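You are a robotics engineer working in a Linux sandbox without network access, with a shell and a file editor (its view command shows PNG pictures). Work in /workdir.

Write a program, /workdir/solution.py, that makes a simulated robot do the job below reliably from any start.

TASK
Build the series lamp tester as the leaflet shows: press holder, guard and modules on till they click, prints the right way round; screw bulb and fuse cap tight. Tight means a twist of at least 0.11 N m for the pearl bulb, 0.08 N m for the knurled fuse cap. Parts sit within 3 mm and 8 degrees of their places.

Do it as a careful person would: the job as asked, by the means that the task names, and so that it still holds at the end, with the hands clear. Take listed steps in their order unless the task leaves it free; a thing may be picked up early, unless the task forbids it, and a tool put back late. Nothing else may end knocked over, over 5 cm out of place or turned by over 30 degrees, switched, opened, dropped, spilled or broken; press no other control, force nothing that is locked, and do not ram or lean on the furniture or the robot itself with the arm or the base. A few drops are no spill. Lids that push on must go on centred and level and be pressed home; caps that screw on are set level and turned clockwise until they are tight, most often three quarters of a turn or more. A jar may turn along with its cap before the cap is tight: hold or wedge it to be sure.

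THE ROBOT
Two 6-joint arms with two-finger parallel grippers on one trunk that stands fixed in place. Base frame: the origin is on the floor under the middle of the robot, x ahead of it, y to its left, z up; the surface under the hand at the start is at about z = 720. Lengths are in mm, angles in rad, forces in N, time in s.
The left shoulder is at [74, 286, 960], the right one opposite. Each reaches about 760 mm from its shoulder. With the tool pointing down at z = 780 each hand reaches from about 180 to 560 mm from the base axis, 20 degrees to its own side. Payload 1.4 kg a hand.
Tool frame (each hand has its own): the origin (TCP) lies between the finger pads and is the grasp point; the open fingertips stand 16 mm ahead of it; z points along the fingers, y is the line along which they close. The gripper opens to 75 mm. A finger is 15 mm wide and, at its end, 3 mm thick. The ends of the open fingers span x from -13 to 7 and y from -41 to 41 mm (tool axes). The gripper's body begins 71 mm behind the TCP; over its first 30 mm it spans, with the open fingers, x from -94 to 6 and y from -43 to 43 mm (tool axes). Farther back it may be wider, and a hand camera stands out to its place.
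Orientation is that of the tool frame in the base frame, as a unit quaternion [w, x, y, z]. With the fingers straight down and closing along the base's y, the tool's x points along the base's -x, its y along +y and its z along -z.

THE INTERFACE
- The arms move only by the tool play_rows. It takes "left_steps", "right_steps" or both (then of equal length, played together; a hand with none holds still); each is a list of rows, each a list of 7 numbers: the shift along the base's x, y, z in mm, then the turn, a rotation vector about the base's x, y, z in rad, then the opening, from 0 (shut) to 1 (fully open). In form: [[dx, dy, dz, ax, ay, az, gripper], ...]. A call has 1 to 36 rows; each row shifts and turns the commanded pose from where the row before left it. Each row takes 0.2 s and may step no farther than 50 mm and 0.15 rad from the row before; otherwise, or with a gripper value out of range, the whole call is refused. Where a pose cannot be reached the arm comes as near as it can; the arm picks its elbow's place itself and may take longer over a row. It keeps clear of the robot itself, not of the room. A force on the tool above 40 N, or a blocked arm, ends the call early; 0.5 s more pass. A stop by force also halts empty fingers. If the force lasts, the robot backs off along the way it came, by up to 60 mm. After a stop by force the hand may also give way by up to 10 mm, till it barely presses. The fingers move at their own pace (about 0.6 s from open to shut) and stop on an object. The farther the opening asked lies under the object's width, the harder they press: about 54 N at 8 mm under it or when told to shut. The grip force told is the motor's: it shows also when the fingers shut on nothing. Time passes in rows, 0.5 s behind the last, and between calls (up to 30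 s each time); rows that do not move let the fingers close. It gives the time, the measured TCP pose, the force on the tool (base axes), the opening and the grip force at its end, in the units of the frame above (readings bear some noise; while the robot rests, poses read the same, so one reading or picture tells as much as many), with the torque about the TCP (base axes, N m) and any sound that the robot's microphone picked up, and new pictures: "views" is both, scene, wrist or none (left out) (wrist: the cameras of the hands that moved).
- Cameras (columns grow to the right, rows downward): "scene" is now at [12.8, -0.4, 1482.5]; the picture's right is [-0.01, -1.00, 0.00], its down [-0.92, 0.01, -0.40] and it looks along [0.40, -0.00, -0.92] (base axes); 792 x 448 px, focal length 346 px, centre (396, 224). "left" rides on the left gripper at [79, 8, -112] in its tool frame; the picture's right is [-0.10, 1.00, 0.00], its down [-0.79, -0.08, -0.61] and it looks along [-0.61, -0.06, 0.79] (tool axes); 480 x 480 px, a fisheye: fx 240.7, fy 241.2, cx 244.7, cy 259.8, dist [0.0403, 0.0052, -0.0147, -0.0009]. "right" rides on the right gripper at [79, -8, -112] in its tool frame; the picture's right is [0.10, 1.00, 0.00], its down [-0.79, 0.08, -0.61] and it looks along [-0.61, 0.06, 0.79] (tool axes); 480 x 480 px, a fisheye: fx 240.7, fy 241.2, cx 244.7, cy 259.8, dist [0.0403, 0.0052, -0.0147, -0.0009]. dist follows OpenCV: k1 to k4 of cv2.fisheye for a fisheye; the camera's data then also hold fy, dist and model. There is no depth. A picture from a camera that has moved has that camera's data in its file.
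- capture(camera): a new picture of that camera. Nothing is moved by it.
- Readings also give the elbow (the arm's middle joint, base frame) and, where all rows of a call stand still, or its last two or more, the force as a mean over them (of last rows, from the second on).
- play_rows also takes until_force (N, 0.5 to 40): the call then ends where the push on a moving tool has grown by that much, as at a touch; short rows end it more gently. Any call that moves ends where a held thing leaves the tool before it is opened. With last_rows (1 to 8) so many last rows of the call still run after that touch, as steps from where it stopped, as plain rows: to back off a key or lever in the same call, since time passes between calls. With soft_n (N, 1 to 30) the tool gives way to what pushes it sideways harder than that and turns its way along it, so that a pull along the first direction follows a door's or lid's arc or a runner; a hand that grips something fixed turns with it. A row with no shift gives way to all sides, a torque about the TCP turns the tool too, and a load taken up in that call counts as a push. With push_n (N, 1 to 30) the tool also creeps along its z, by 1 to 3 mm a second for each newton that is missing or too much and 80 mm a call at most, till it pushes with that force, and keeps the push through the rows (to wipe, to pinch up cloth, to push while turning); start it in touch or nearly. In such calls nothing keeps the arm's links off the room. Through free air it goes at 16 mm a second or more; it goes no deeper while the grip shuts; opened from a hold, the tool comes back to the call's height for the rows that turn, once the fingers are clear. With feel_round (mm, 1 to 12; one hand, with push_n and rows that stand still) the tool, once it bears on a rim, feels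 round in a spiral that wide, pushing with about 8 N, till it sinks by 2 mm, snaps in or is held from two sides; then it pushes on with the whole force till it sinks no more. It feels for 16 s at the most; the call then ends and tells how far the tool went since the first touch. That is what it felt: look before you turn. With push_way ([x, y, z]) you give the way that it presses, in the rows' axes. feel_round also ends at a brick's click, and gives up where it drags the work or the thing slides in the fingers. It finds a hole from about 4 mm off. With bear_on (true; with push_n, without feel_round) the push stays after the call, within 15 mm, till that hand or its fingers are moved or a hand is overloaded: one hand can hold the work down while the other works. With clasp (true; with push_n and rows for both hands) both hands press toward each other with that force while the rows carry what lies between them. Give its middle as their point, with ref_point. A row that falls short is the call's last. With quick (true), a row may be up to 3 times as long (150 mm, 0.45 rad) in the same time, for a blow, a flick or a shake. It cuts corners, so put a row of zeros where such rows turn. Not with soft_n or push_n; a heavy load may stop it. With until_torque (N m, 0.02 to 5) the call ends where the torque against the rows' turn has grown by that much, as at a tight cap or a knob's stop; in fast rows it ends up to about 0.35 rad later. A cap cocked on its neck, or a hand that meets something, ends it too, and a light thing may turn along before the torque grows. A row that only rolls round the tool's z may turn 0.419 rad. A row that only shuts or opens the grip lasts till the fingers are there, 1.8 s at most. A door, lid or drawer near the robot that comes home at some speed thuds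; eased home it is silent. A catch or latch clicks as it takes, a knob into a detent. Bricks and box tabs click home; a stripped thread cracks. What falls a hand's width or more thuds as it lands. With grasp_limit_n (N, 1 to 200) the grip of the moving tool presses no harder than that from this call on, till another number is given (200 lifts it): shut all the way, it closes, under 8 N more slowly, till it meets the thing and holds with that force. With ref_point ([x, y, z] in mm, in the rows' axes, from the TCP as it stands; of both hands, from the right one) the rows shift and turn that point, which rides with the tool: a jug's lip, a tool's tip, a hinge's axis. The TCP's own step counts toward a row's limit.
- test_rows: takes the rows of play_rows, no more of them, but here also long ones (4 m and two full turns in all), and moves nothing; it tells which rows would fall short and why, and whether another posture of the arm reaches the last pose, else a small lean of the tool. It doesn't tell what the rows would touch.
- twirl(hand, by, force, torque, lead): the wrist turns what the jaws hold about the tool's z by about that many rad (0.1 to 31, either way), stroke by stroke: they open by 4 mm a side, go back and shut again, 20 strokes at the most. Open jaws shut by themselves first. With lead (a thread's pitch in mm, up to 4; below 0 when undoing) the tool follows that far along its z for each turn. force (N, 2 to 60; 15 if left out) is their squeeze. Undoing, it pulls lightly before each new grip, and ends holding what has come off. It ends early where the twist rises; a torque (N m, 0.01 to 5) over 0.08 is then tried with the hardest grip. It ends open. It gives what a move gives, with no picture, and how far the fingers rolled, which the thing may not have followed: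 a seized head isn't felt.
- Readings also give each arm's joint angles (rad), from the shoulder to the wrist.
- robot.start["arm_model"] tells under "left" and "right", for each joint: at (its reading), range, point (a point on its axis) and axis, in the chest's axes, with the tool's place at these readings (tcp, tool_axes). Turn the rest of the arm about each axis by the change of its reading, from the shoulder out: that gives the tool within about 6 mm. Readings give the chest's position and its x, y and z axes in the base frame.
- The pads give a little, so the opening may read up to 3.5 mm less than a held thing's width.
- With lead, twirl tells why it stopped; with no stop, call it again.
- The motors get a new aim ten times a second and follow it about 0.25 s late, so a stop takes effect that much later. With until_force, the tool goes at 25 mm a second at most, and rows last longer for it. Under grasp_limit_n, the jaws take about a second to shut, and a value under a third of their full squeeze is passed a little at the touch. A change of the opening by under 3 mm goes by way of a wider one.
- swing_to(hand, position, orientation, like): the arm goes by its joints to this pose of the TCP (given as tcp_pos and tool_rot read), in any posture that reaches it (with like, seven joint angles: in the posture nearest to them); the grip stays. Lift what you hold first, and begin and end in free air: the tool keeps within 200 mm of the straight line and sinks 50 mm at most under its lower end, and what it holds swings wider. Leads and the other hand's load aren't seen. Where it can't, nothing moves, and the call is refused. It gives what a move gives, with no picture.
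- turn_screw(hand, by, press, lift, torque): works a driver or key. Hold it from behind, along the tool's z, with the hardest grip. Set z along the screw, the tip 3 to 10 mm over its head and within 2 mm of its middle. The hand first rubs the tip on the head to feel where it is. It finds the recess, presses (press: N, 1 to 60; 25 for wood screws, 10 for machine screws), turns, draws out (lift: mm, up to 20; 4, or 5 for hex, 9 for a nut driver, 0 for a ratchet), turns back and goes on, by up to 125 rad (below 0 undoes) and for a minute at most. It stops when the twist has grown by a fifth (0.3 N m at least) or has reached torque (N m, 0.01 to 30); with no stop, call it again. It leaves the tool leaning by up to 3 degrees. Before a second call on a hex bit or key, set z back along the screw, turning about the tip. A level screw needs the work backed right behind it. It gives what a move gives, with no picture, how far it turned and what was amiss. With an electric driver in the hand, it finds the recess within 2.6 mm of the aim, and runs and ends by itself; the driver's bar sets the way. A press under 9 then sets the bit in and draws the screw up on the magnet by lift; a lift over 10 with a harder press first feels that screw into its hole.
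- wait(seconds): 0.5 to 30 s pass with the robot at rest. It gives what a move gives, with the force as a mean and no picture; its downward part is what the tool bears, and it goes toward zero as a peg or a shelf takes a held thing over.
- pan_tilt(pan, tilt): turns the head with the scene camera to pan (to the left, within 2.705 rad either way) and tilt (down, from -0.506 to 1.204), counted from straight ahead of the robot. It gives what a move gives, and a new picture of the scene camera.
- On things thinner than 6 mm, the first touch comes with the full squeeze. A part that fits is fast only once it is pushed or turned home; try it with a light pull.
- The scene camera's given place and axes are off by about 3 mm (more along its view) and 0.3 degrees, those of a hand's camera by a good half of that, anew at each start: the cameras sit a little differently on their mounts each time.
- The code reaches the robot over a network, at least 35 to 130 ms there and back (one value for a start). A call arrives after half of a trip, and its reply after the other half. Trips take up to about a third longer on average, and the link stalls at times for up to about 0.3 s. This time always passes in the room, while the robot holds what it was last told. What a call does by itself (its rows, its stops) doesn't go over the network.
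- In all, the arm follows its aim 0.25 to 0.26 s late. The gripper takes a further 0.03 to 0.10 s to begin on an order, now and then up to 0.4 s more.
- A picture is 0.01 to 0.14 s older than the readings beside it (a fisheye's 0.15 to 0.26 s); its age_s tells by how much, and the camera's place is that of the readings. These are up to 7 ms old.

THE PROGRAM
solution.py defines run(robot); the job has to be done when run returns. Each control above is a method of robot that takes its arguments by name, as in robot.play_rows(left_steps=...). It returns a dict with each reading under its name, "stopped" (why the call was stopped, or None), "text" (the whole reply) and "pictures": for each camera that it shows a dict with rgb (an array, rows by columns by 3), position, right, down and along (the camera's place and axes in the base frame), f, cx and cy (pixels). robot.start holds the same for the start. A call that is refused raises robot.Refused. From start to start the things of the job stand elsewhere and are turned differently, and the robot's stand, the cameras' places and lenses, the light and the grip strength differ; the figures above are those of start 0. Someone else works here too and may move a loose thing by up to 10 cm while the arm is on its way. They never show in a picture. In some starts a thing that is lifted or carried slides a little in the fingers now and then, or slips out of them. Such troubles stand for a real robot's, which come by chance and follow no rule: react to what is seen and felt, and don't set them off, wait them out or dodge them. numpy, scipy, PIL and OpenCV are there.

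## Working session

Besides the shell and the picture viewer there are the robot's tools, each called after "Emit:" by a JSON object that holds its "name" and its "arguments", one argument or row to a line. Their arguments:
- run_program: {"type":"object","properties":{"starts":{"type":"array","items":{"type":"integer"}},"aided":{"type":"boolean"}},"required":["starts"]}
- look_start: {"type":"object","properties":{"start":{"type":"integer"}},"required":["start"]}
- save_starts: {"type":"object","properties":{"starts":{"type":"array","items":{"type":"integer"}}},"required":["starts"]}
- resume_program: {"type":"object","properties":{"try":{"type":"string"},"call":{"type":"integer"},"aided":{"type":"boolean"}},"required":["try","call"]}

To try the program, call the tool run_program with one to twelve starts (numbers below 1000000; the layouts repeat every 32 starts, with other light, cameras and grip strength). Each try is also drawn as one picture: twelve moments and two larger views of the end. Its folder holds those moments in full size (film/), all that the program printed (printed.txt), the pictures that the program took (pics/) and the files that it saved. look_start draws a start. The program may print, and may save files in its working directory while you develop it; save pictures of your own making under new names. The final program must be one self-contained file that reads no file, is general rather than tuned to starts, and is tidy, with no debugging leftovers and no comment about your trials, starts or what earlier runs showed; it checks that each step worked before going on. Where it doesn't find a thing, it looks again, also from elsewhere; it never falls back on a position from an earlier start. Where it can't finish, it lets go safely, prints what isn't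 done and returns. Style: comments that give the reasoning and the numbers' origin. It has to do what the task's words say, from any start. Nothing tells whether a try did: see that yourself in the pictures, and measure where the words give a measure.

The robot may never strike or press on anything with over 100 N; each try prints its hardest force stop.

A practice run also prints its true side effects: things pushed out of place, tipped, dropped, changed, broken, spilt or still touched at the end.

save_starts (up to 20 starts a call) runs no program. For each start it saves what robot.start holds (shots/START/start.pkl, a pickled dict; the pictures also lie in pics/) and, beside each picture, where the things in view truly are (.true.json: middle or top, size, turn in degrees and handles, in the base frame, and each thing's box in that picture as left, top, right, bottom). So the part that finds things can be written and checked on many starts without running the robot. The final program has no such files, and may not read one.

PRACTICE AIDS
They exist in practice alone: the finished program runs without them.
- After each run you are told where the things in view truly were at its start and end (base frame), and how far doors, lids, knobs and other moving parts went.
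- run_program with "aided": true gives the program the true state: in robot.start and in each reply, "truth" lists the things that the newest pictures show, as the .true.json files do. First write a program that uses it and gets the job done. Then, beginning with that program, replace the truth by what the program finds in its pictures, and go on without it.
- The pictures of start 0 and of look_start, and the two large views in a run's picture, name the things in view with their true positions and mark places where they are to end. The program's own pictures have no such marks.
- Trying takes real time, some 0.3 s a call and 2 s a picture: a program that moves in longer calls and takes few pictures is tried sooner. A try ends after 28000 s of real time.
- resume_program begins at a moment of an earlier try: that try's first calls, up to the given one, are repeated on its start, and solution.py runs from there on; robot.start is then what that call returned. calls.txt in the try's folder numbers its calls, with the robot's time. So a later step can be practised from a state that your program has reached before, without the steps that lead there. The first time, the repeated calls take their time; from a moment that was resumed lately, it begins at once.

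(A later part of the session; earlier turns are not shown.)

```bash
cd /workdir; wc -l src/p*.py
```

```text
  143 src/p0_head.py
  127 src/p1_shapes.py
  116 src/p2_kit.py
  258 src/p3_see.py
   95 src/p4_rig.py
  275 src/p5_bench.py
  165 src/p6_arm.py
  180 src/p7_plan.py
  369 src/p8_job.py
 1728 total
```

```bash
cd /workdir; cat runs/020_start115/dbg.txt | cut -c1-220 | head -400; cat runs/020_start115/printed.txt | tail -30
```

```text
26 t44 survey guard 0.47 | err [ 1.1 -1.2  0.9] yaw -6 tilt 1/0
26 t44 survey lamp holder 0.47 | err [-0.9 -0.5 -0.4] yaw -6 tilt 1/0
26 t44 survey bulb 0.44 | err [ 0.8 -1.5  0.3] yaw 30 tilt 0/0
26 t44 survey voltmeter 0.42 | err [ 0.1 -1.6 -0.4] yaw 0 tilt 0/0
26 t44 survey outlet 0.43 | err [-0.6 -0.8  0.3] yaw -180 tilt 0/0
26 t44 survey switch 0.43 | err [1.6 0.6 0.6] yaw 1 tilt 0/0
26 t44 survey fuse cap 0.46 | err [ 1.4  0.4 -0.3] yaw -126 tilt 0/0
26 t44 survey fuse 0.10 | err [2.3 2.4 0.6] yaw 22 tilt 0/0
28 t78 close voltmeter 0.64 | err [ 0.2  1.  -0. ] yaw 0 tilt 0/0
28 t78 print voltmeter 1.54 | err [0.3 1.  0. ] yaw 0 tilt 0/0
31 t85 at voltmeter 0.92/249 moved [ 0.3  0.9 -1.7] [-0.5  0.  -0.1] arm off [-1.1 -2.3  2.4] [0.3 0.  0.4] | err [ 0.5  1.8 -1.7] yaw 0 tilt 1/0
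33 t89 width  right 34.8 tilt 0 
34 t90 to  False [340.   0. 720.] [0. 0. 1.] 
36 t96 in hand  0.89/203 [ 1.   0.2 -0.3] [-0.1  0.5 -0.2] 
44 t117 close voltmeter 0.67 | err [-0.5 -1.  -0.3] yaw 0 tilt 0/0
44 t117 print voltmeter 1.51 | err [-0.6 -1.  -0.3] yaw 0 tilt 1/0
47 t124 at voltmeter 0.96/281 moved [ 0.6  0.6 -0.2] [ 0.3 -0.3 -0. ] arm off [-0.5 -1.3 -0.3] [-0.6  0.3 -0.4] | err [ 0.  -0.4 -0.5] yaw 0 tilt 0/0
48 t126 width  left 48.8 tilt 19 
49 t127 to  True [495.  29. 748.] [0. 0. 1.] 
51 t135 in hand  0.93/211 [0.4 0.  0.1] [-0.1  0.4 -0.4] 
51 t135 offset voltmeter [-0.2 -2.6 46.1] [ 0.4  0.4 -1.3] | true [-1. -2. 46.] yaw -1 tilt 1
56 t146 in hand  0.82/212 [-0.1 -0.  -0.1] [-0.1  0.1  0. ] 
56 t146 offset voltmeter [ 0.4  1.7 24.8] [0.1 0.2 0. ] | true [ 0.  2. 25.] yaw 0 tilt 0
61 t159 in hand  0.83/212 [ 0.1  0.  -0. ] [ 0. -0. -0.] 
61 t159 offset voltmeter [ 3.3 -2.2 27.8] [-0.3 -0.5 -0.1] | true [ 2. -2. 28.] yaw 0 tilt 1
64 t166 in hand  0.86/212 [-0. -0. -0.] [-0.  0. -0.] 
64 t166 offset voltmeter [ 0.2 -0.  25.8] [ 0.1  0.1 -0.2] | true [-1.  0. 26.] yaw 0 tilt 1
65 t168 went  [ 0.1 -0.2 14.3] [-0.2 -0.5 -0. ] 
65 t168 went  [ 0.1 -0.2 14.3] [-0.2 -0.5 -0. ] 
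65 t168 went  [ 0.1 -0.2 14.3] [-0.2 -0.5 -0. ] 
66 t169 went  [0.7 0.2 0.3] [-0.3 -0.4  0.1] 
   [67 press_home] None ['heard: snap']
67 t171 push  8 True 789.0 
71 t176 check voltmeter 1.00/122 merit 0.76 [ 0.1 -0.2  0.5] [ 0.  -0.1  0.4] | true [0. 0. 0.] yaw 0 tilt 0
the voltmeter is fitted
74 t187 close switch 0.35 | err [-0.1 -0.2  0.1] yaw 1 tilt 0/0
74 t187 print switch 0.27 | err [-0.1 -0.1  0.1] yaw 1 tilt 0/0
76 t192 close switch 0.53 | err [0.2 0.1 0.6] yaw 0 tilt 0/0
76 t192 print switch 0.21 | err [0.2 0.1 0.7] yaw 0 tilt 1/0
79 t199 at switch 0.83/180 moved [ 0.3 -0.3 -2.6] [ 0.  -0.1  0.3] arm off [-1.5  0.3  4.3] [ 0.1  0.1 -0.3] | err [ 0.5 -0.2 -2. ] yaw 1 tilt 1/0
81 t203 width  right 30.7 tilt 13 
82 t204 to  True [432.  53. 748.] [0. 0. 1.] 
84 t209 in hand  0.74/146 [-1.1 -0.1  0.1] [-0.3 -0.3  0.5] 
84 t209 offset switch [ 0.2 -1.8 47.3] [-0.5 -0.6  0.5] | true [ 0. -3. 48.] yaw 1 tilt 1
90 t223 in hand  0.72/146 [ 0.1 -0.3  0. ] [-0.4 -0.2  0.2] 
90 t223 offset switch [-0.6  1.  23.2] [-0.4 -0.2  0.4] | true [-1.  0. 24.] yaw 1 tilt 1
91 t225 went  [ 0.5  0.3 12.4] [0.2 0.  0.2] 
91 t225 went  [ 0.5  0.3 12.4] [0.2 0.  0.2] 
91 t225 went  [ 0.5  0.3 12.4] [0.2 0.  0.2] 
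92 t226 went  [-0.2  0.4  4.9] [ 0.1 -0.1  0. ] 
93 t228 push  8 False 793.5 
   [94 press_home] None ['heard: snap']
94 t230 push  14 True 785.8 
98 t235 check switch 1.00/68 merit 0.68 [-0.1 -0.1 -0.1] [ 0.  -0.   0.2] | true [0. 0. 0.] yaw 0 tilt 1
the switch is fitted
100 t240 close outlet 0.70 | err [ 0.7 -3.4  0.3] yaw -180 tilt 1/0
103 t246 at outlet 0.94/172 moved [ 0.2  0.7 -1.6] [ 0.1 -0.2 -0.1] arm off [-0.6 -1.5  3.3] [-0.1 -0.  -0.1] | err [ 0.9 -2.8 -1.3] yaw -180 tilt 1/0
105 t250 width  right 27.8 tilt 0 
106 t251 to  True [432. -15. 748.] [0. 0. 1.] 
108 t256 in hand  0.86/138 [-0.7  0.8  0.4] [-0.3 -0.1 -0.1] 
108 t256 offset outlet [-0.2  0.5 49.3] [ 0.2 -0.5 -0.1] | true [ 0.  1. 48.] yaw 0 tilt 1
114 t270 in hand  0.78/138 [-0.1  0.3  0.3] [0.7 0.3 0.1] 
114 t270 offset outlet [-1.2  1.3 25.6] [0.8 0.2 0.3] | true [-1.  1. 24.] yaw 0 tilt 1
119 t283 in hand  0.83/138 [ 0.2 -0.5  0.1] [-0.7 -0.4 -0.1] 
119 t283 offset outlet [-0.5 -0.7 22.6] [-1.  -0.2  0. ] | true [-1.  0. 21.] yaw 0 tilt 1
120 t284 went  [ 0.7 -0.6 14.9] [-0.4 -0.1  0.1] 
120 t284 went  [ 0.7 -0.6 14.9] [-0.4 -0.1  0.1] 
120 t284 went  [ 0.7 -0.6 14.9] [-0.4 -0.1  0.1] 
121 t286 went  [ 0.7 -0.3  6.9] [-0.  -0.3  0.1] 
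122 t287 push  8 False 794.4 
   [123 press_home] None ['heard: snap']
123 t289 push  14 True 786.5 
127 t294 check outlet 0.99/74 merit 0.67 [-0.  -0.1  0.9] [ 0.  -0.   0.5] | true [0. 0. 0.] yaw 0 tilt 0
the outlet is fitted
129 t299 close fuse 0.51 | err [ 1.5 -1.   0.5] yaw 22 tilt 0/0
132 t304 at fuse 1.00/50 moved [-0.5 -0.6 -0.2] [ 0. -0. -0.] arm off [0.7 0.  1.4] [ 0.1 -0.  -0.2] | err [ 0.9 -1.7  0.3] yaw 22 tilt 0/0
133 t305 width  right 4.8 tilt 0 
134 t306 to  True [498. -37. 758.] [0. 0. 1.] 
136 t312 in hand  1.00/50 [-0.1  0.4  0.2] [-0.  0.  0.] 
136 t312 offset fuse [ 0.   0.5 49.4] [ 0.7  0.3 -0.4] | true [ 0.  0. 48.] yaw 52 tilt 1
138 t314 in hand  1.00/50 [-0.3 -0.1  0.1] [ 0. -0. -0.] 
138 t314 offset fuse [-0.8  0.  26.5] [0.2 0.1 0.1] | true [-1.  0. 25.] yaw 53 tilt 1
139 t315 went  [ 0.6  0.5 14.8] [-0.1  0.3  0.2] 
139 t315 went  [ 0.6  0.5 14.8] [-0.1  0.3  0.2] 
139 t315 went  [ 0.6  0.5 14.8] [-0.1  0.3  0.2] 
140 t316 went  [0.4 0.6 1.4] [-0.2 -0.1 -0.1] 
144 t322 check fuse 0.84/50 merit 0.43 [-0.1 -0.1  1.2] [ 0. -0. -0.] | true [0. 0. 0.] yaw 53 tilt 0
the fuse is fitted
147 t335 close fuse cap 0.56 | err [ 0.2 -0.7 -0.3] yaw -125 tilt 0/0
150 t340 at fuse cap 0.72/43 moved [-0.4  0.5 -0.4] [-0. -0.  0.] arm off [ 0.1 -2.   0.7] [-0.   0.   0.1] | err [-0.2 -0.2 -0.7] yaw -125 tilt 0/0
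152 t344 width  left 20.5 tilt 24 
153 t345 to  True [498. -37. 774.] [0. 0. 1.] 
155 t349 in hand  0.74/46 [-0.4 -1.   0.2] [-0. -0. -0.] 
155 t349 offset fuse cap [-0.3 -3.6 43.7] [-0.2 -0.3 -0.3] | true [-1. -3. 44.] yaw 137 tilt 1
161 t364 in hand  0.70/46 [0. 0. 0.] [-0.  0.  0.] 
161 t364 offset fuse cap [-0.1 -0.3 18.1] [-0.   0.1  0.1] | true [ 0.  0. 18.] yaw 137 tilt 1
162 t365 went  [ 1.9 -0.9 11.7] [-0.3 -0.3 -0.2] 
162 t365 went  [ 1.9 -0.9 11.7] [-0.3 -0.3 -0.2] 
162 t365 went  [ 1.9 -0.9 11.7] [-0.3 -0.3 -0.2] 
163 t366 in hand  0.70/46 [-0. -0.  0.] [-0. -0.  0.] 
163 t366 STUCK fuse cap [ 1.8 -1.8 12.2] [-0.3 -0.3 -0. ] | true [ 1. -1. 13.] yaw 137 tilt 1
168 t376 in hand  0.69/48 [-0.1  0.1 -0.3] [0.1 0.1 0. ] 
168 t376 offset fuse cap [-0.8 -0.3 19.5] [ 0.   0.2 -0.1] | true [ 3. -3. 16.] yaw 137 tilt 1
169 t377 went  [-0.2  0.2  9.6] [-0.  -0.1 -0.1] 
169 t377 went  [-0.2  0.2  9.6] [-0.  -0.1 -0.1] 
169 t377 went  [-0.2  0.2  9.6] [-0.  -0.1 -0.1] 
170 t378 went  [-0.5 -0.3  8.4] [-0.1 -0.   0.1] 
175 t384 check fuse cap 0.92/38 merit 0.64 [-0.3 -0.6 10. ] [ 0. -0. -0.] | true [ 4. -3.  3.] yaw 136 tilt 12
178 t395 check fuse cap 0.39/31 merit 0.22 [-0.1 -0.  -1. ] [-0. -0.  0.] | true [ 4. -3.  3.] yaw 136 tilt 12
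178 t395 close fuse cap 0.37 by its mouth | err [-0.8  1.8  4.2] yaw -126 tilt 14/12
180 t404 close fuse cap 0.35 | err [-1.2 -1.   4. ] yaw -142 tilt 14/12
182 t416 close fuse cap 0.31 | err [-0.6  3.3  4.2] yaw -130 tilt 14/12
185 t424 at fuse cap 0.87/55 moved [ 0.2 -3.5 -1.6] [-0.1  2.4  0.3] arm off [-3.2  1.3 -5.4] [-0.5 -1.4 -0.4] | err [-0.3 -0.2  2.6] yaw -129 tilt 16/12
188 t431 width  right 20.6 tilt 10 
189 t433 to  True [499. -36. 774.] [0. 0. 1.] 
191 t439 in hand  0.71/21 [-2.2  1.   1. ] [ 0.2  0.1 -0. ] 
191 t439 offset fuse cap [-3.  0. 36.] [ 0.1  0.8 -0.3] | true [-3.  0. 34.] yaw 148 tilt 4
197 t454 in hand  0.77/22 [-0.7 -0.1  0.1] [ 0.2  0.2 -0. ] 
197 t454 offset fuse cap [-0.9  1.4 21.3] [0.2 0.2 0.2] | true [-1.  1. 19.] yaw 148 tilt 4
202 t466 in hand  0.68/22 [-0.1  0.  -0.1] [0.2 0.2 0. ] 
202 t466 offset fuse cap [ 0.4  0.1 19.4] [0.4 0.1 0.2] | true [ 1.  0. 17.] yaw 148 tilt 4
203 t468 went  [-1.3 -0.8  6.7] [-0.1  0.  -0.2] 
203 t468 went  [-1.3 -0.8  6.7] [-0.1  0.  -0.2] 
203 t468 went  [-1.3 -0.8  6.7] [-0.1  0.  -0.2] 
204 t469 went  [-0.6 -0.5  6.6] [-0.2 -0.1 -0.1] 
208 t474 check fuse cap 0.12/25 merit 0.20 [0.  0.  0.7] [-0.  0.  0.] | true [5. 0. 1.] yaw 151 tilt 16
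208 t474 close fuse cap 0.38 by its mouth | err [-2.5  1.6  6.6] yaw -141 tilt 14/16
210 t481 close fuse cap 0.28 | err [-1.6  0.3  5.7] yaw -153 tilt 14/16
212 t492 close fuse cap 0.38 | err [ 5.7  3.3 -3.9] yaw -151 tilt 0/16
215 t499 at fuse cap 0.90/51 moved [-3.   0.9  1.3] [-0.2  0.  -0. ] arm off [ 2.1 -1.1 -3.7] [-0.   0.4 -0.1] | err [ 2.7  4.2 -2.6] yaw -151 tilt 0/16
219 t509 width  right 20.6 tilt 12 
220 t510 to  True [500. -36. 774.] [0. 0. 1.] 
222 t514 in hand  0.78/37 [2.2 1.1 2.4] [-0.   0.2  0. ] 
222 t514 offset fuse cap [ 3.4 -2.1 42.8] [-0.1  0.  -0.6] | true [-2. -4. 49.] yaw 177 tilt 5
227 t525 in hand  0.68/37 [0.  0.  0.2] [-0.   0.1  0. ] 
227 t525 offset fuse cap [-0.1  2.2 19.7] [ 0.2 -0.2  0.1] | true [-6.  0. 26.] yaw 178 tilt 5
229 t529 in hand  0.73/37 [-0.1 -0.1  0. ] [-0.   0.2  0. ] 
229 t529 offset fuse cap [-0.5  0.6 19.2] [0.1 0.2 0.1] | true [-6. -1. 25.] yaw 178 tilt 5
230 t530 went  [1.1 0.3 8.9] [ 0.3 -0.4  0. ] 
230 t530 went  [1.1 0.3 8.9] [ 0.3 -0.4  0. ] 
230 t530 went  [1.1 0.3 8.9] [ 0.3 -0.4  0. ] 
231 t532 went  [1.4 1.1 8.4] [ 0.4 -0.5  0.1] 
235 t537 check fuse cap 0.24/33 merit 0.09 [ 0.  -0.  10.3] [-0.  0.  0.] | true [-19.  -8.  -8.] yaw -163 tilt 90
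235 t537 close fuse cap 0.21 by its mouth | err [-9.8 -2.7 15. ] yaw 175 tilt 90/90
237 t545 close fuse cap 0.35 | err [-1.3 -0.1  3.6] yaw 163 tilt 0/90
240 t551 at fuse cap 0.69/65 moved [-1.5  1.6  0.1] [-0.1 -0.1 -0. ] arm off [ 0.7 -1.3  2.2] [ 0.2 -0.1 -0.1] | err [-2.8  1.5  3.7] yaw 163 tilt 0/90
242 t555 width  right 21.3 tilt 6 
243 t556 to  True [501. -36. 774.] [0. 0. 1.] 
245 t564 in hand  0.74/38 [ 1.6 -0.9 -1.3] [-0.  0.  0.] 
245 t564 offset fuse cap [-0.8 -0.1 36.1] [0.2 0.8 0. ] | true [ 0.  0. 33.] yaw -49 tilt 91
248 t569 in hand  0.61/38 [-0.2 -0.3  0.1] [-0.1 -0.1 -0. ] 
248 t569 offset fuse cap [ 0.5 -1.3 19.3] [-0.1 -0.1 -0.2] | true [ 1. -1. 17.] yaw -49 tilt 91
249 t571 went  [ 2.5  2.  13. ] [ 0.3 -0.6  0.1] 
250 t574 went  [ 1.8 -0.1 13.9] [ 0.1 -0.1  0.2] 
251 t577 went  [-0.4  0.1 13.7] [ 0.2 -0.   0.2] 
252 t578 in hand  0.46/39 [ 0.2 -0.3  0.1] [-0.9 -0.9 -0. ] 
252 t578 STUCK fuse cap [ 1.3 -1.  14.8] [-0.9 -1.1  0. ] | true [ 2. -1. 12.] yaw -49 tilt 91
256 t583 in hand  0.70/40 [ 0.  -0.3 -0. ] [-0.2 -0.1  0. ] 
256 t583 offset fuse cap [-1.9  0.8 16.2] [0.1 0.2 0.1] | true [-2.  2. 12.] yaw -48 tilt 92
258 t587 in hand  0.60/40 [0.2 0.1 0. ] [-0.1 -0.1  0. ] 
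258 t587 offset fuse cap [-0.3  0.1 17.9] [-0.2  0.1  0.1] | true [ 0.  1. 14.] yaw -47 tilt 92
259 t589 went  [ 1.8  0.8 14.3] [ 0.1 -0.5  0.1] 
260 t592 went  [ 1.   0.5 15.4] [-0.1  0.1  0.1] 
261 t595 went  [ 0.3  0.2 14.4] [-0.2  0.2  0.1] 
263 t596 in hand  0.62/42 [ 0.2 -0.5  0.2] [-1.3 -1.2 -0. ] 
263 t596 STUCK fuse cap [ 1.9 -0.7 16. ] [-1.5 -1.4  0. ] | true [ 2.  1. 12.] yaw -47 tilt 92
268 t606 in hand  0.64/42 [0.1 0.1 0.1] [-0.1 -0.   0. ] 
268 t606 offset fuse cap [ 0.7 -0.1 16.6] [-0.1  0.1  0.2] | true [-1.  2. 12.] yaw -46 tilt 94
269 t608 went  [ 1.9  1.5 14.6] [ 0.1 -0.9 -0.2] 
270 t611 went  [ 1.2 -1.  15.5] [-0.2 -0.2 -0.1] 
271 t614 went  [ 0.5  0.7 14.8] [-0.2 -0.2  0.2] 
272 t615 in hand  0.73/41 [-0.1 -0.2  0.2] [-0.6 -0.5 -0. ] 
272 t615 STUCK fuse cap [ 2.1 -1.2 16.4] [-0.9 -0.9  0. ] | true [ 1.  1. 12.] yaw -46 tilt 94
276 t622 in hand  0.79/42 [0.2 0.2 0. ] [-0.  0.  0.] 
276 t622 offset fuse cap [-3.3  3.5 16.8] [-0.2  0.   0.1] | true [-2.  3. 12.] yaw -45 tilt 95
281 t636 in hand  0.64/42 [ 0.  -0.2 -0. ] [-0.  0.  0.] 
281 t636 offset fuse cap [ 0.2  0.3 19.5] [ 0.  -0.1 -0. ] | true [ 1.  0. 15.] yaw -45 tilt 95
282 t637 went  [ 3.   1.6 14.3] [ 0.4 -0.9 -0. ] 
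283 t640 went  [ 2.   1.8 15.3] [ 0.2 -0.5  0.3] 
284 t643 went  [ 0.7  0.5 15.2] [ 0.1 -0.3  0.3] 
285 t644 in hand  0.67/42 [ 0.1 -0.2  0.1] [-0.7 -0.7 -0. ] 
285 t644 STUCK fuse cap [ 1.1  0.3 16. ] [-0.6 -1.1  0.2] | true [ 2.  1. 12.] yaw -45 tilt 95
291 t657 in hand  0.71/42 [0.1 0.  0. ] [0. 0. 0.] 
291 t657 offset fuse cap [ 2.4 -3.3 16.5] [-0.2  0.1  0.1] | true [ 0.  0. 12.] yaw -44 tilt 96
296 t670 in hand  0.86/42 [-0.1  0.1  0.1] [0.1 0.1 0. ] 
296 t670 offset fuse cap [-0.  -0.2 21.2] [ 0.   0.2 -0.2] | true [-2.  3. 16.] yaw -44 tilt 96
297 t672 went  [ 2.6  1.4 15.1] [ 0.2 -0.6  0. ] 
298 t675 went  [ 0.9 -0.2 16.1] [-0.  -0.3  0.3] 
299 t678 went  [ 2.3  0.6 15.3] [ 0.1 -0.6  0. ] 
300 t678 in hand  0.76/42 [ 0.1 -0.   0. ] [-0.  0. -0.] 
300 t678 STUCK fuse cap [ 2.7  0.2 16.2] [ 0.1 -0.6  0.1] | true [ 0.  3. 12.] yaw -44 tilt 95
306 t692 in hand  0.79/42 [-0.  -0.   0.1] [-0.  0.  0.] 
306 t692 offset fuse cap [-4.5  4.3 17.7] [-0.1  0.1 -0. ] | true [-2.  3. 13.] yaw -43 tilt 96
309 t699 in hand  0.67/42 [ 0.1 -0.1 -0.1] [-0.  0.  0.] 
309 t699 offset fuse cap [-0.4  0.7 19.2] [-0.1  0.1  0. ] | true [ 2.  0. 15.] yaw -43 tilt 96
310 t700 went  [ 3.2  1.1 14.4] [ 0.4 -0.6 -0.1] 
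311 t703 went  [ 1.9  0.3 15. ] [ 0.1 -0.5  0.1] 
312 t706 went  [ 1.3  0.2 14.5] [ 0.2 -0.4 -0. ] 
313 t707 in hand  0.57/42 [ 0.1 -0.3  0. ] [-0.5 -0.4 -0. ] 
313 t707 STUCK fuse cap [ 2.5  0.2 15.6] [-0.3 -1.1 -0.1] | true [ 4.  0. 11.] yaw -43 tilt 96
the fuse cap does not go into its mouth; looking again
334 t751 survey guard 0.47 | err [ 2.4 -1.8  0.6] yaw -6 tilt 1/0
334 t751 survey lamp holder 0.50 | err [ 1.1  0.1 -1.7] yaw -6 tilt 0/0
334 t751 survey bulb 0.46 | err [ 1.5 -1.7  0.4] yaw 30 tilt 0/0
334 t751 to  True [498. -37. 774.] [0. 0. 1.] 
336 t780 in hand  0.88/40 [ 0.5 -0.1  0.1] [ 0.1 -0.  -0. ] 
336 t780 offset fuse cap [-2.2 -2.1 39.8] [-0.   0.3 -0.2] | true [-1.  0. 34.] yaw -118 tilt 96
341 t791 in hand  0.81/42 [-0.4  0.2  0.1] [-0. -0.  0.] 
341 t791 offset fuse cap [-1.7  1.7 18.2] [0.1 0.2 0.2] | true [ 0.  3. 12.] yaw -117 tilt 97
344 t798 in hand  0.83/42 [ 0.1 -0.1 -0. ] [ 0.1 -0.   0. ] 
344 t798 offset fuse cap [ 0.3  0.4 17.9] [ 0.2 -0.2  0.1] | true [ 2.  2. 12.] yaw -117 tilt 97
345 t799 went  [ 2.   0.5 15.8] [ 0.  -0.7 -0.1] 
346 t802 went  [ 0.5 -0.6 16.5] [-0.  -0.3  0. ] 
347 t805 went  [ 0.6 -0.6 15.6] [-0.1 -0.4 -0. ] 
348 t806 in hand  0.79/42 [-0.2 -0.2  0. ] [-0.5  0.3 -0. ] 
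348 t806 STUCK fuse cap [ 1.  -1.4 17.2] [-0.7 -0.1 -0.1] | true [ 2.  0. 11.] yaw -117 tilt 97
354 t819 in hand  0.81/42 [0.2 0.  0.2] [ 0. -0.  0.] 
354 t819 offset fuse cap [ 0.   1.1 19.2] [0.1 0.1 0.1] | true [ 1.  2. 14.] yaw -117 tilt 97
355 t821 went  [ 1.7  0.5 14.7] [-0.1 -0.5 -0.1] 
356 t824 went  [ 0.1 -0.7 15.9] [-0.2 -0.3  0.1] 
357 t827 went  [ 0.6 -0.8 15.3] [-0.2 -0.3 -0. ] 
358 t827 in hand  0.77/44 [-0.2 -0.2  0.1] [-0.6  0.4 -0. ] 
358 t827 STUCK fuse cap [ 0.5 -1.5 16.2] [-0.9  0.  -0. ] | true [ 1. -1. 11.] yaw -117 tilt 97
362 t832 in hand  0.66/44 [ 0.  -0.1  0.1] [-0.1  0.   0. ] 
362 t832 offset fuse cap [-1.9 -0.6 16.5] [-0.2  0.3  0.1] | true [ 0.  1. 12.] yaw -117 tilt 97
367 t846 in hand  0.84/44 [0.  0.  0.1] [-0.  0.  0.] 
367 t846 offset fuse cap [ 0.8  0.1 18.3] [-0.2  0.   0.1] | true [ 2.  2. 13.] yaw -116 tilt 98
368 t847 went  [ 1.   0.5 14.7] [ 0.1 -0.7 -0.1] 
369 t850 went  [ 0.5 -1.2 15.5] [-0.6 -0.   0. ] 
370 t853 went  [-0.4 -1.7 14.6] [-0.4 -0.2 -0.2] 
371 t854 in hand  0.77/44 [-0.2 -0.1  0. ] [-0.4  0.2 -0. ] 
371 t854 STUCK fuse cap [ 0.4 -2.4 16.4] [-0.8 -0.1 -0.2] | true [ 2.  0. 12.] yaw -117 tilt 98
377 t867 in hand  0.80/44 [0.  0.1 0.2] [ 0. -0.  0.] 
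377 t867 offset fuse cap [ 0.1  4.4 17.7] [0.2 0.1 0.2] | true [ 0.  3. 13.] yaw -116 tilt 98
379 t871 in hand  0.70/44 [ 0.  -0.1  0. ] [-0. -0.  0.] 
379 t871 offset fuse cap [-0.6 -0.7 17.2] [-0.3  0.  -0. ] | true [ 0. -2. 12.] yaw -116 tilt 98
380 t873 went  [ 1.6  0.3 14.2] [-0.  -0.2 -0. ] 
381 t876 went  [-0.6 -0.9 15.1] [-0.2  0.2  0.1] 
382 t879 went  [ 0.2 -1.2 14. ] [-0.3  0.2 -0. ] 
383 t880 in hand  0.70/44 [-0.2 -0.4 -0.1] [-0.7  0.5 -0. ] 
383 t880 STUCK fuse cap [ 0.9 -2.4 15.5] [-1.1  0.5 -0.2] | true [ 1. -3. 11.] yaw -117 tilt 98
387 t886 in hand  0.75/44 [0.  0.1 0.2] [ 0. -0.  0.] 
387 t886 offset fuse cap [-1.7 -4.  18.3] [ 0.   0.1 -0. ] | true [ 1.  0. 13.] yaw -116 tilt 99
390 t894 in hand  0.82/44 [-0.   0.   0.1] [ 0. -0.  0.] 
390 t894 offset fuse cap [ 0.4  0.1 17.7] [ 0.  -0.3  0. ] | true [ 3.  4. 12.] yaw -116 tilt 99
391 t895 went  [ 2.4  0.2 15.8] [ 0.3 -0.7 -0.1] 
392 t898 went  [ 0.3 -1.4 16.4] [-0.2 -0.1  0. ] 
393 t901 went  [ 0.2 -2.  15.8] [-0.4 -0.2 -0.1] 
394 t902 in hand  0.84/44 [ 0.  -0.1  0. ] [ 0. -0.  0.] 
394 t902 STUCK fuse cap [ 0.6 -1.9 17. ] [-0.4 -0.3 -0.1] | true [ 3.  2. 12.] yaw -116 tilt 99
398 t907 in hand  0.86/44 [ 0.  -0.   0.1] [ 0. -0.  0.] 
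398 t907 offset fuse cap [ 2.9  5.8 19.7] [ 0.1 -0.   0. ] | true [ 2.  3. 15.] yaw -116 tilt 99
403 t920 in hand  0.70/44 [ 0.  -0.2 -0.1] [-0.  0.  0.] 
403 t920 offset fuse cap [-0.4  1.1 19.4] [ 0.1  0.  -0.1] | true [-1. -1. 15.] yaw -116 tilt 99
404 t922 went  [ 1.6  1.3 14.5] [ 0.2 -0.3  0.1] 
405 t925 went  [ 0.2 -0.6 15.4] [-0.  -0.3 -0.1] 
406 t928 went  [-0.3 -0.4 14.4] [-0.1 -0.1  0. ] 
407 t929 in hand  0.64/44 [-0.1 -0.2  0. ] [-0.4  0.2 -0. ] 
407 t929 STUCK fuse cap [-0.3 -0.9 15.4] [-0.5  0.1 -0. ] | true [-1. -3. 11.] yaw -116 tilt 99
the fuse cap does not go into its mouth; looking again
430 t972 survey guard 0.50 | err [2.6 0.  0.5] yaw -6 tilt 1/0
430 t972 survey lamp holder 0.45 | err [ 0.7 -1.5  0.1] yaw -6 tilt 0/0
430 t972 survey bulb 0.50 | err [ 1.7 -0.3  0.4] yaw 30 tilt 0/0
432 t995 in hand  0.77/44 [0.1 0.1 0.1] [ 0.  -0.1 -0. ] 
439 t1007 close fuse cap 0.44 | err [-1.4 -0.8  1.9] yaw 179 tilt 0/90
442 t1013 at fuse cap 0.73/60 moved [-0.2  1.2  0. ] [-0. -0.  0.] arm off [ 0.  -0.8 -1. ] [0.2 0.1 0.3] | err [-1.5  0.4  1.9] yaw 179 tilt 0/90
443 t1014 width  right 20.7 tilt 0 
444 t1015 to  True [498. -39. 774.] [0. 0. 1.] 
446 t1024 in hand  0.81/27 [0.  1.3 0.5] [ 0. -0. -0.] 
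446 t1024 offset fuse cap [ 1.6 -1.4 40.2] [ 0.9  0.5 -0.1] | true [ 0.  0. 36.] yaw -45 tilt 91
450 t1032 in hand  0.56/27 [ 0.  -0.1 -0. ] [-0. -0.  0.] 
450 t1032 offset fuse cap [-0.4 -0.4 19.8] [-0.   0.1  0.2] | true [-2.  1. 16.] yaw -45 tilt 90
451 t1034 went  [ 2.1  0.9 16.3] [ 0.2 -0.5 -0.3] 
452 t1037 went  [ 1.5  0.7 17.3] [ 0.3 -0.4  0. ] 
453 t1040 went  [ 1.2  1.5 16.3] [ 0.2 -0.4  0.1] 
454 t1040 in hand  0.72/25 [-0.2  0.5  0.1] [0.8 0.9 0. ] 
454 t1040 STUCK fuse cap [ 1.4  1.8 17.8] [1.1 0.4 0.2] | true [ 0.  3. 14.] yaw -44 tilt 90
461 t1056 in hand  0.62/26 [-0.   0.1  0. ] [ 0.  0. -0.] 
461 t1056 offset fuse cap [-1.4  1.4 17.4] [0.1 0.2 0.2] | true [-2.  2. 15.] yaw -44 tilt 89
464 t1064 in hand  0.48/25 [-0.1  0.   0. ] [ 0.  0. -0.] 
464 t1064 offset fuse cap [ 0.1  0.6 18.4] [0.1 0.  0. ] | true [ 0.  1. 16.] yaw -44 tilt 89
465 t1066 went  [ 2.1  1.4 15. ] [ 0.2 -0.7  0.1] 
466 t1068 went  [ 1.1  1.5 15.8] [ 0.4 -0.2  0.1] 
467 t1072 went  [ 1.   1.9 15.2] [ 0.5 -0.1  0.3] 
468 t1072 in hand  0.62/24 [-0.   0.1 -0. ] [0.3 0.3 0. ] 
468 t1072 STUCK fuse cap [ 1.   2.2 16.2] [0.8 0.1 0.2] | true [ 1.  2. 14.] yaw -44 tilt 88
472 t1077 in hand  0.50/24 [-0.1  0.   0. ] [ 0.  0. -0.] 
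472 t1077 offset fuse cap [ 1.7 -1.4 17.6] [ 0.1  0.  -0. ] | true [ 0.  0. 15.] yaw -44 tilt 88
474 t1082 in hand  0.79/24 [ 0.1  0.  -0.1] [ 0.  0. -0.] 
474 t1082 offset fuse cap [ 0.6 -0.6 19.5] [-0.1  0.1 -0.2] | true [-1.  1. 17.] yaw -45 tilt 88
475 t1083 went  [ 3.1  2.3 14.6] [ 0.  -0.7  0.1] 
476 t1086 went  [ 1.3  1.6 15.6] [ 0.3 -0.5 -0.1] 
477 t1089 went  [ 0.6  0.8 14.9] [ 0.2 -0.2  0.2] 
478 t1090 in hand  0.52/23 [ 0.   0.1 -0. ] [0.1 0.1 0. ] 
478 t1090 STUCK fuse cap [ 1.   1.7 16. ] [ 0.2 -0.2  0.3] | true [-1.  3. 14.] yaw -44 tilt 87
482 t1097 in hand  0.78/23 [ 0.1  0.  -0. ] [ 0. -0. -0.] 
482 t1097 offset fuse cap [-3.7  2.3 16.4] [0.1 0.2 0.2] | true [-3.  2. 14.] yaw -44 tilt 88
487 t1110 in hand  0.57/23 [-0.1 -0.1  0. ] [ 0.  0. -0.] 
487 t1110 offset fuse cap [-0.5 -0.6 19.3] [0.  0.2 0.1] | true [ 0. -1. 17.] yaw -44 tilt 88
488 t1112 went  [ 2.9  2.8 15.1] [ 0.4 -0.8 -0. ] 
489 t1115 went  [-1.9  2.  15.5] [0.4 0.  0.2] 
490 t1118 went  [ 0.3  2.4 15.1] [ 0.5 -0.3  0.1] 
491 t1119 in hand  0.54/24 [ 0.3  0.1 -0.1] [-0.2 -0.2 -0. ] 
491 t1119 STUCK fuse cap [ 0.9  2.  15.9] [ 0.3 -0.5  0.1] | true [ 1.  1. 14.] yaw -44 tilt 88
497 t1132 in hand  0.46/24 [-0.2 -0.1  0.1] [ 0. -0.  0.] 
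497 t1132 offset fuse cap [ 2.9 -1.9 16.7] [ 0.1 -0.1  0.1] | true [ 0.  0. 14.] yaw -44 tilt 88
500 t1139 in hand  0.80/25 [ 0.1 -0.2 -0.1] [-0.1 -0.1 -0. ] 
500 t1139 offset fuse cap [ 1.  -1.  20.2] [ 0.1 -0.1 -0.2] | true [-2.  1. 18.] yaw -44 tilt 88
501 t1141 went  [ 1.5  1.6 14.4] [ 0.4 -0.6 -0. ] 
502 t1144 went  [ 0.4  2.1 15.2] [ 0.1 -0.1  0.2] 
503 t1147 went  [ 0.1  1.7 14.9] [ 0.4 -0.1  0.1] 
504 t1148 in hand  0.60/25 [-0.   0.2  0.1] [0.1 0.1 0. ] 
504 t1148 STUCK fuse cap [ 1.   1.1 15.9] [ 0.4 -0.1  0.1] | true [-2.  3. 14.] yaw -44 tilt 88
508 t1155 in hand  0.79/24 [ 0.3 -0.1 -0.1] [-0.  -0.1  0. ] 
508 t1155 offset fuse cap [-5.1  4.6 17.8] [0.  0.  0.1] | true [-3.  3. 16.] yaw -44 tilt 88
510 t1159 in hand  0.44/25 [-0.3 -0.1  0.1] [ 0.  0. -0.] 
510 t1159 offset fuse cap [-1.2  1.3 18.1] [-0.   0.1  0.3] | true [ 1.  0. 15.] yaw -44 tilt 88
511 t1161 went  [ 2.1  2.3 14.8] [ 0.4 -0.9  0.3] 
512 t1164 went  [ 0.5  2.4 15.6] [ 0.4 -0.5  0.1] 
513 t1167 went  [-0.3  1.8 14.8] [ 0.5 -0.3  0. ] 
514 t1168 in hand  0.56/25 [ 0.4  0.  -0.1] [-0.3 -0.3 -0. ] 
514 t1168 STUCK fuse cap [ 1.4  2.1 16.1] [ 0.2 -0.8 -0. ] | true [ 3.  1. 14.] yaw -44 tilt 88
the fuse cap does not go into its mouth; looking again
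540 t1215 survey guard 0.47 | err [ 1.8 -1.9  0.4] yaw -6 tilt 1/0
540 t1215 survey lamp holder 0.39 | err [-0.8 -0.6 -1.1] yaw -5 tilt 1/0
540 t1215 survey bulb 0.38 | err [-0.7 -0.7  0.2] yaw 30 tilt 0/0
542 t1235 in hand  0.92/24 [-0.9  0.3 -0.4] [-0.  0.  0.] 
549 t1246 close fuse cap 0.45 | err [-1.4 -0.2  3.8] yaw 179 tilt 0/90
552 t1251 at fuse cap 0.73/60 moved [-1.7 -0.1 -0.5] [-0. -0.  0.] arm off [ 0.5  0.4 -0.5] [-0.1 -0.1 -0. ] | err [-3.1 -0.3  3.4] yaw 179 tilt 0/90
553 t1253 width  right 20.2 tilt 0 
554 t1254 to  True [499. -37. 774.] [0. 0. 1.] 
556 t1262 in hand  0.89/28 [-0.1  0.2  0.1] [ 0.1  0.  -0. ] 
556 t1262 offset fuse cap [ 2.4  2.4 42.5] [0.8 0.2 0.3] | true [ 0.  4. 37.] yaw -45 tilt 90
560 t1270 in hand  0.81/27 [0.  0.1 0. ] [ 0.1  0.1 -0. ] 
560 t1270 offset fuse cap [-0.5  0.7 19.6] [0.  0.1 0.1] | true [-3.  2. 14.] yaw -45 tilt 89
561 t1272 went  [ 1.4  1.  17.5] [-0.1 -0.5  0.1] 
562 t1274 went  [ 0.5  1.  18. ] [-0.  -0.   0.2] 
563 t1278 went  [-0.1  0.8 17.2] [0.  0.1 0.4] 
564 t1278 in hand  0.80/25 [-0.1  0.  -0. ] [0.5 0.5 0. ] 
564 t1278 STUCK fuse cap [-0.4  1.  19. ] [0.5 0.3 0.4] | true [-2.  3. 13.] yaw -44 tilt 89
569 t1288 in hand  0.76/25 [-0.3  0.4  0.2] [ 0.1  0.1 -0. ] 
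569 t1288 offset fuse cap [-1.3  0.4 17. ] [0.1 0.4 0.1] | true [-2.  1. 14.] yaw -45 tilt 89
570 t1290 went  [ 0.   0.6 15.1] [-0.1 -0.2  0. ] 
571 t1293 went  [-1.6  0.6 15.9] [0.2 0.1 0.3] 
572 t1296 went  [-1.5  0.6 15. ] [0.2 0.2 0.3] 
573 t1297 in hand  0.61/23 [-0.1 -0.  -0. ] [0.3 0.3 0. ] 
573 t1297 STUCK fuse cap [-1.   0.7 16.1] [0.5 0.4 0.2] | true [-1.  1. 13.] yaw -44 tilt 89
578 t1304 in hand  0.70/23 [-0.   0.1  0. ] [ 0.1  0.  -0. ] 
578 t1304 offset fuse cap [ 0.4 -1.1 16.8] [ 0.3  0.3 -0. ] | true [-1.  0. 14.] yaw -45 tilt 89
579 t1306 went  [ 0.8  0.5 14.9] [-0.7 -0.9  0.2] 
580 t1309 went  [-0.2  0.4 15.9] [0.1 0.2 0.2] 
581 t1312 went  [ 0.4  0.8 15.2] [ 0.2 -0.   0.2] 
582 t1313 in hand  0.72/25 [ 0.1 -0.2 -0.1] [-0.2 -0.2 -0. ] 
582 t1313 STUCK fuse cap [ 0.3 -0.2 15.8] [-0.2 -0.2  0.2] | true [-1.  1. 13.] yaw -44 tilt 88
589 t1329 in hand  0.81/26 [ 0.3  0.1 -0.1] [-0.  -0.1  0. ] 
589 t1329 offset fuse cap [-1.3  2.4 21.2] [ 0.  -0.2 -0.2] | true [-1.  2. 18.] yaw -45 tilt 88
591 t1333 in hand  0.71/24 [-0.4  0.   0.2] [ 0.1  0.1 -0. ] 
591 t1333 offset fuse cap [-1.   0.5 18.1] [-0.   0.4  0.2] | true [ 0.  0. 15.] yaw -45 tilt 89
592 t1334 went  [ 0.7  1.  15. ] [ 0.1 -0.2 -0.1] 
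593 t1337 went  [-1.1  1.1 15.4] [0.1 0.2 0.2] 
594 t1340 went  [-0.9  1.2 14.9] [0.4 0.4 0. ] 
595 t1341 in hand  0.56/25 [-0.  -0.  -0.1] [ 0.3  0.3 -0. ] 
595 t1341 STUCK fuse cap [-1.   0.4 16.2] [0.5 0.6 0.1] | true [ 0.  0. 13.] yaw -45 tilt 89
600 t1351 in hand  0.54/24 [-0. -0.  0.] [ 0.  0. -0.] 
600 t1351 offset fuse cap [ 2.9 -2.9 16.8] [0.1 0.3 0. ] | true [ 0. -1. 14.] yaw -45 tilt 88
605 t1364 in hand  0.84/25 [ 0.4  0.1 -0.1] [-0.  -0.1  0. ] 
605 t1364 offset fuse cap [-1.7 -1.  17.3] [-0.1  0.3 -0.1] | true [-5.  1. 14.] yaw -45 tilt 88
607 t1368 in hand  0.84/25 [ 0.1 -0.   0. ] [-0.  -0.1  0. ] 
607 t1368 offset fuse cap [-0.3 -0.3 18.9] [-0.1 -0.2  0.1] | true [-3.  2. 16.] yaw -44 tilt 88
608 t1370 went  [ 1.2  0.9 14.6] [ 0.5 -0.5  0.1] 
609 t1373 went  [-0.   1.2 15.7] [ 0.2 -0.1  0.1] 
610 t1376 went  [-0.   1.7 14.9] [ 0.4  0.1 -0. ] 
611 t1377 in hand  0.80/25 [-0.1 -0.   0.1] [-0.2 -0.3 -0. ] 
611 t1377 STUCK fuse cap [-0.   1.5 15.8] [-0.1 -0.2 -0. ] | true [-3.  4. 13.] yaw -45 tilt 88
615 t1384 in hand  0.81/26 [ 0.2 -0.  -0. ] [-0.  -0.1  0. ] 
615 t1384 offset fuse cap [-5.4  4.5 18. ] [0.1 0.1 0.2] | true [-4.  3. 15.] yaw -45 tilt 89
617 t1388 in hand  0.50/26 [0.  0.1 0. ] [ 0.  -0.1  0. ] 
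617 t1388 offset fuse cap [ 0.8 -0.5 19.1] [ 0.1 -0.1 -0.1] | true [ 2. -2. 16.] yaw -45 tilt 89
618 t1390 went  [ 1.7  1.2 14.8] [ 0.1 -1.   0.1] 
619 t1393 went  [-0.6  1.5 15.7] [ 0.3  0.1 -0. ] 
620 t1396 went  [-0.5  1.6 14.9] [ 0.3  0.2 -0. ] 
621 t1396 in hand  0.52/27 [-0.  0.  0.] [-0.  -0.1  0. ] 
621 t1396 STUCK fuse cap [-0.8  1.3 16.2] [0.1 0.1 0.1] | true [ 1.  0. 13.] yaw -45 tilt 89
the fuse cap does not go into its mouth; looking again
642 t1440 survey guard 0.48 | err [ 2.1 -0.9  0.5] yaw -6 tilt 1/0
642 t1440 survey lamp holder 0.37 | err [ 1.3 -1.5 -0.3] yaw -6 tilt 0/0
642 t1440 survey bulb 0.51 | err [ 1.2 -0.7  0.1] yaw 30 tilt 0/0
644 t1461 in hand  0.88/26 [-0.2  0.1 -0.1] [-0.   0.1  0. ] 
651 t1471 close fuse cap 0.42 | err [-0.   0.2  3.3] yaw -180 tilt 0/90
654 t1477 at fuse cap 0.75/59 moved [-1.4  0.4 -0.3] [-0. -0.  0.] arm off [0.6 0.4 0.7] [-0.2 -0.1  0.1] | err [-1.5  0.6  3. ] yaw -180 tilt 0/90
655 t1478 width  right 20.6 tilt 0 
656 t1479 to  True [498. -38. 774.] [0. 0. 1.] 
658 t1487 in hand  0.85/27 [-0.9  0.8  0.7] [ 0.1  0.  -0. ] 
658 t1487 offset fuse cap [ 0.1  1.5 41.7] [ 0.7  0.3 -0. ] | true [-2.  3. 37.] yaw -45 tilt 90
660 t1489 in hand  0.69/29 [-0.1 -0.2 -0. ] [ 0.  0. -0.] 
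660 t1489 offset fuse cap [-1.1 -0.7 18.8] [-0.1  0.2  0.1] | true [-3.  1. 14.] yaw -45 tilt 90
661 t1491 went  [-0.1  0.4 17.6] [-0.1 -0.3  0.2] 
662 t1494 went  [-0.1 -0.3 18.2] [-0.   0.1  0.1] 
663 t1497 went  [ 0.2 -0.1 17.5] [ 0. -0. -0.] 
664 t1498 in hand  0.79/24 [-0.1  0.3  0. ] [0.5 0.5 0. ] 
fitted 4
```

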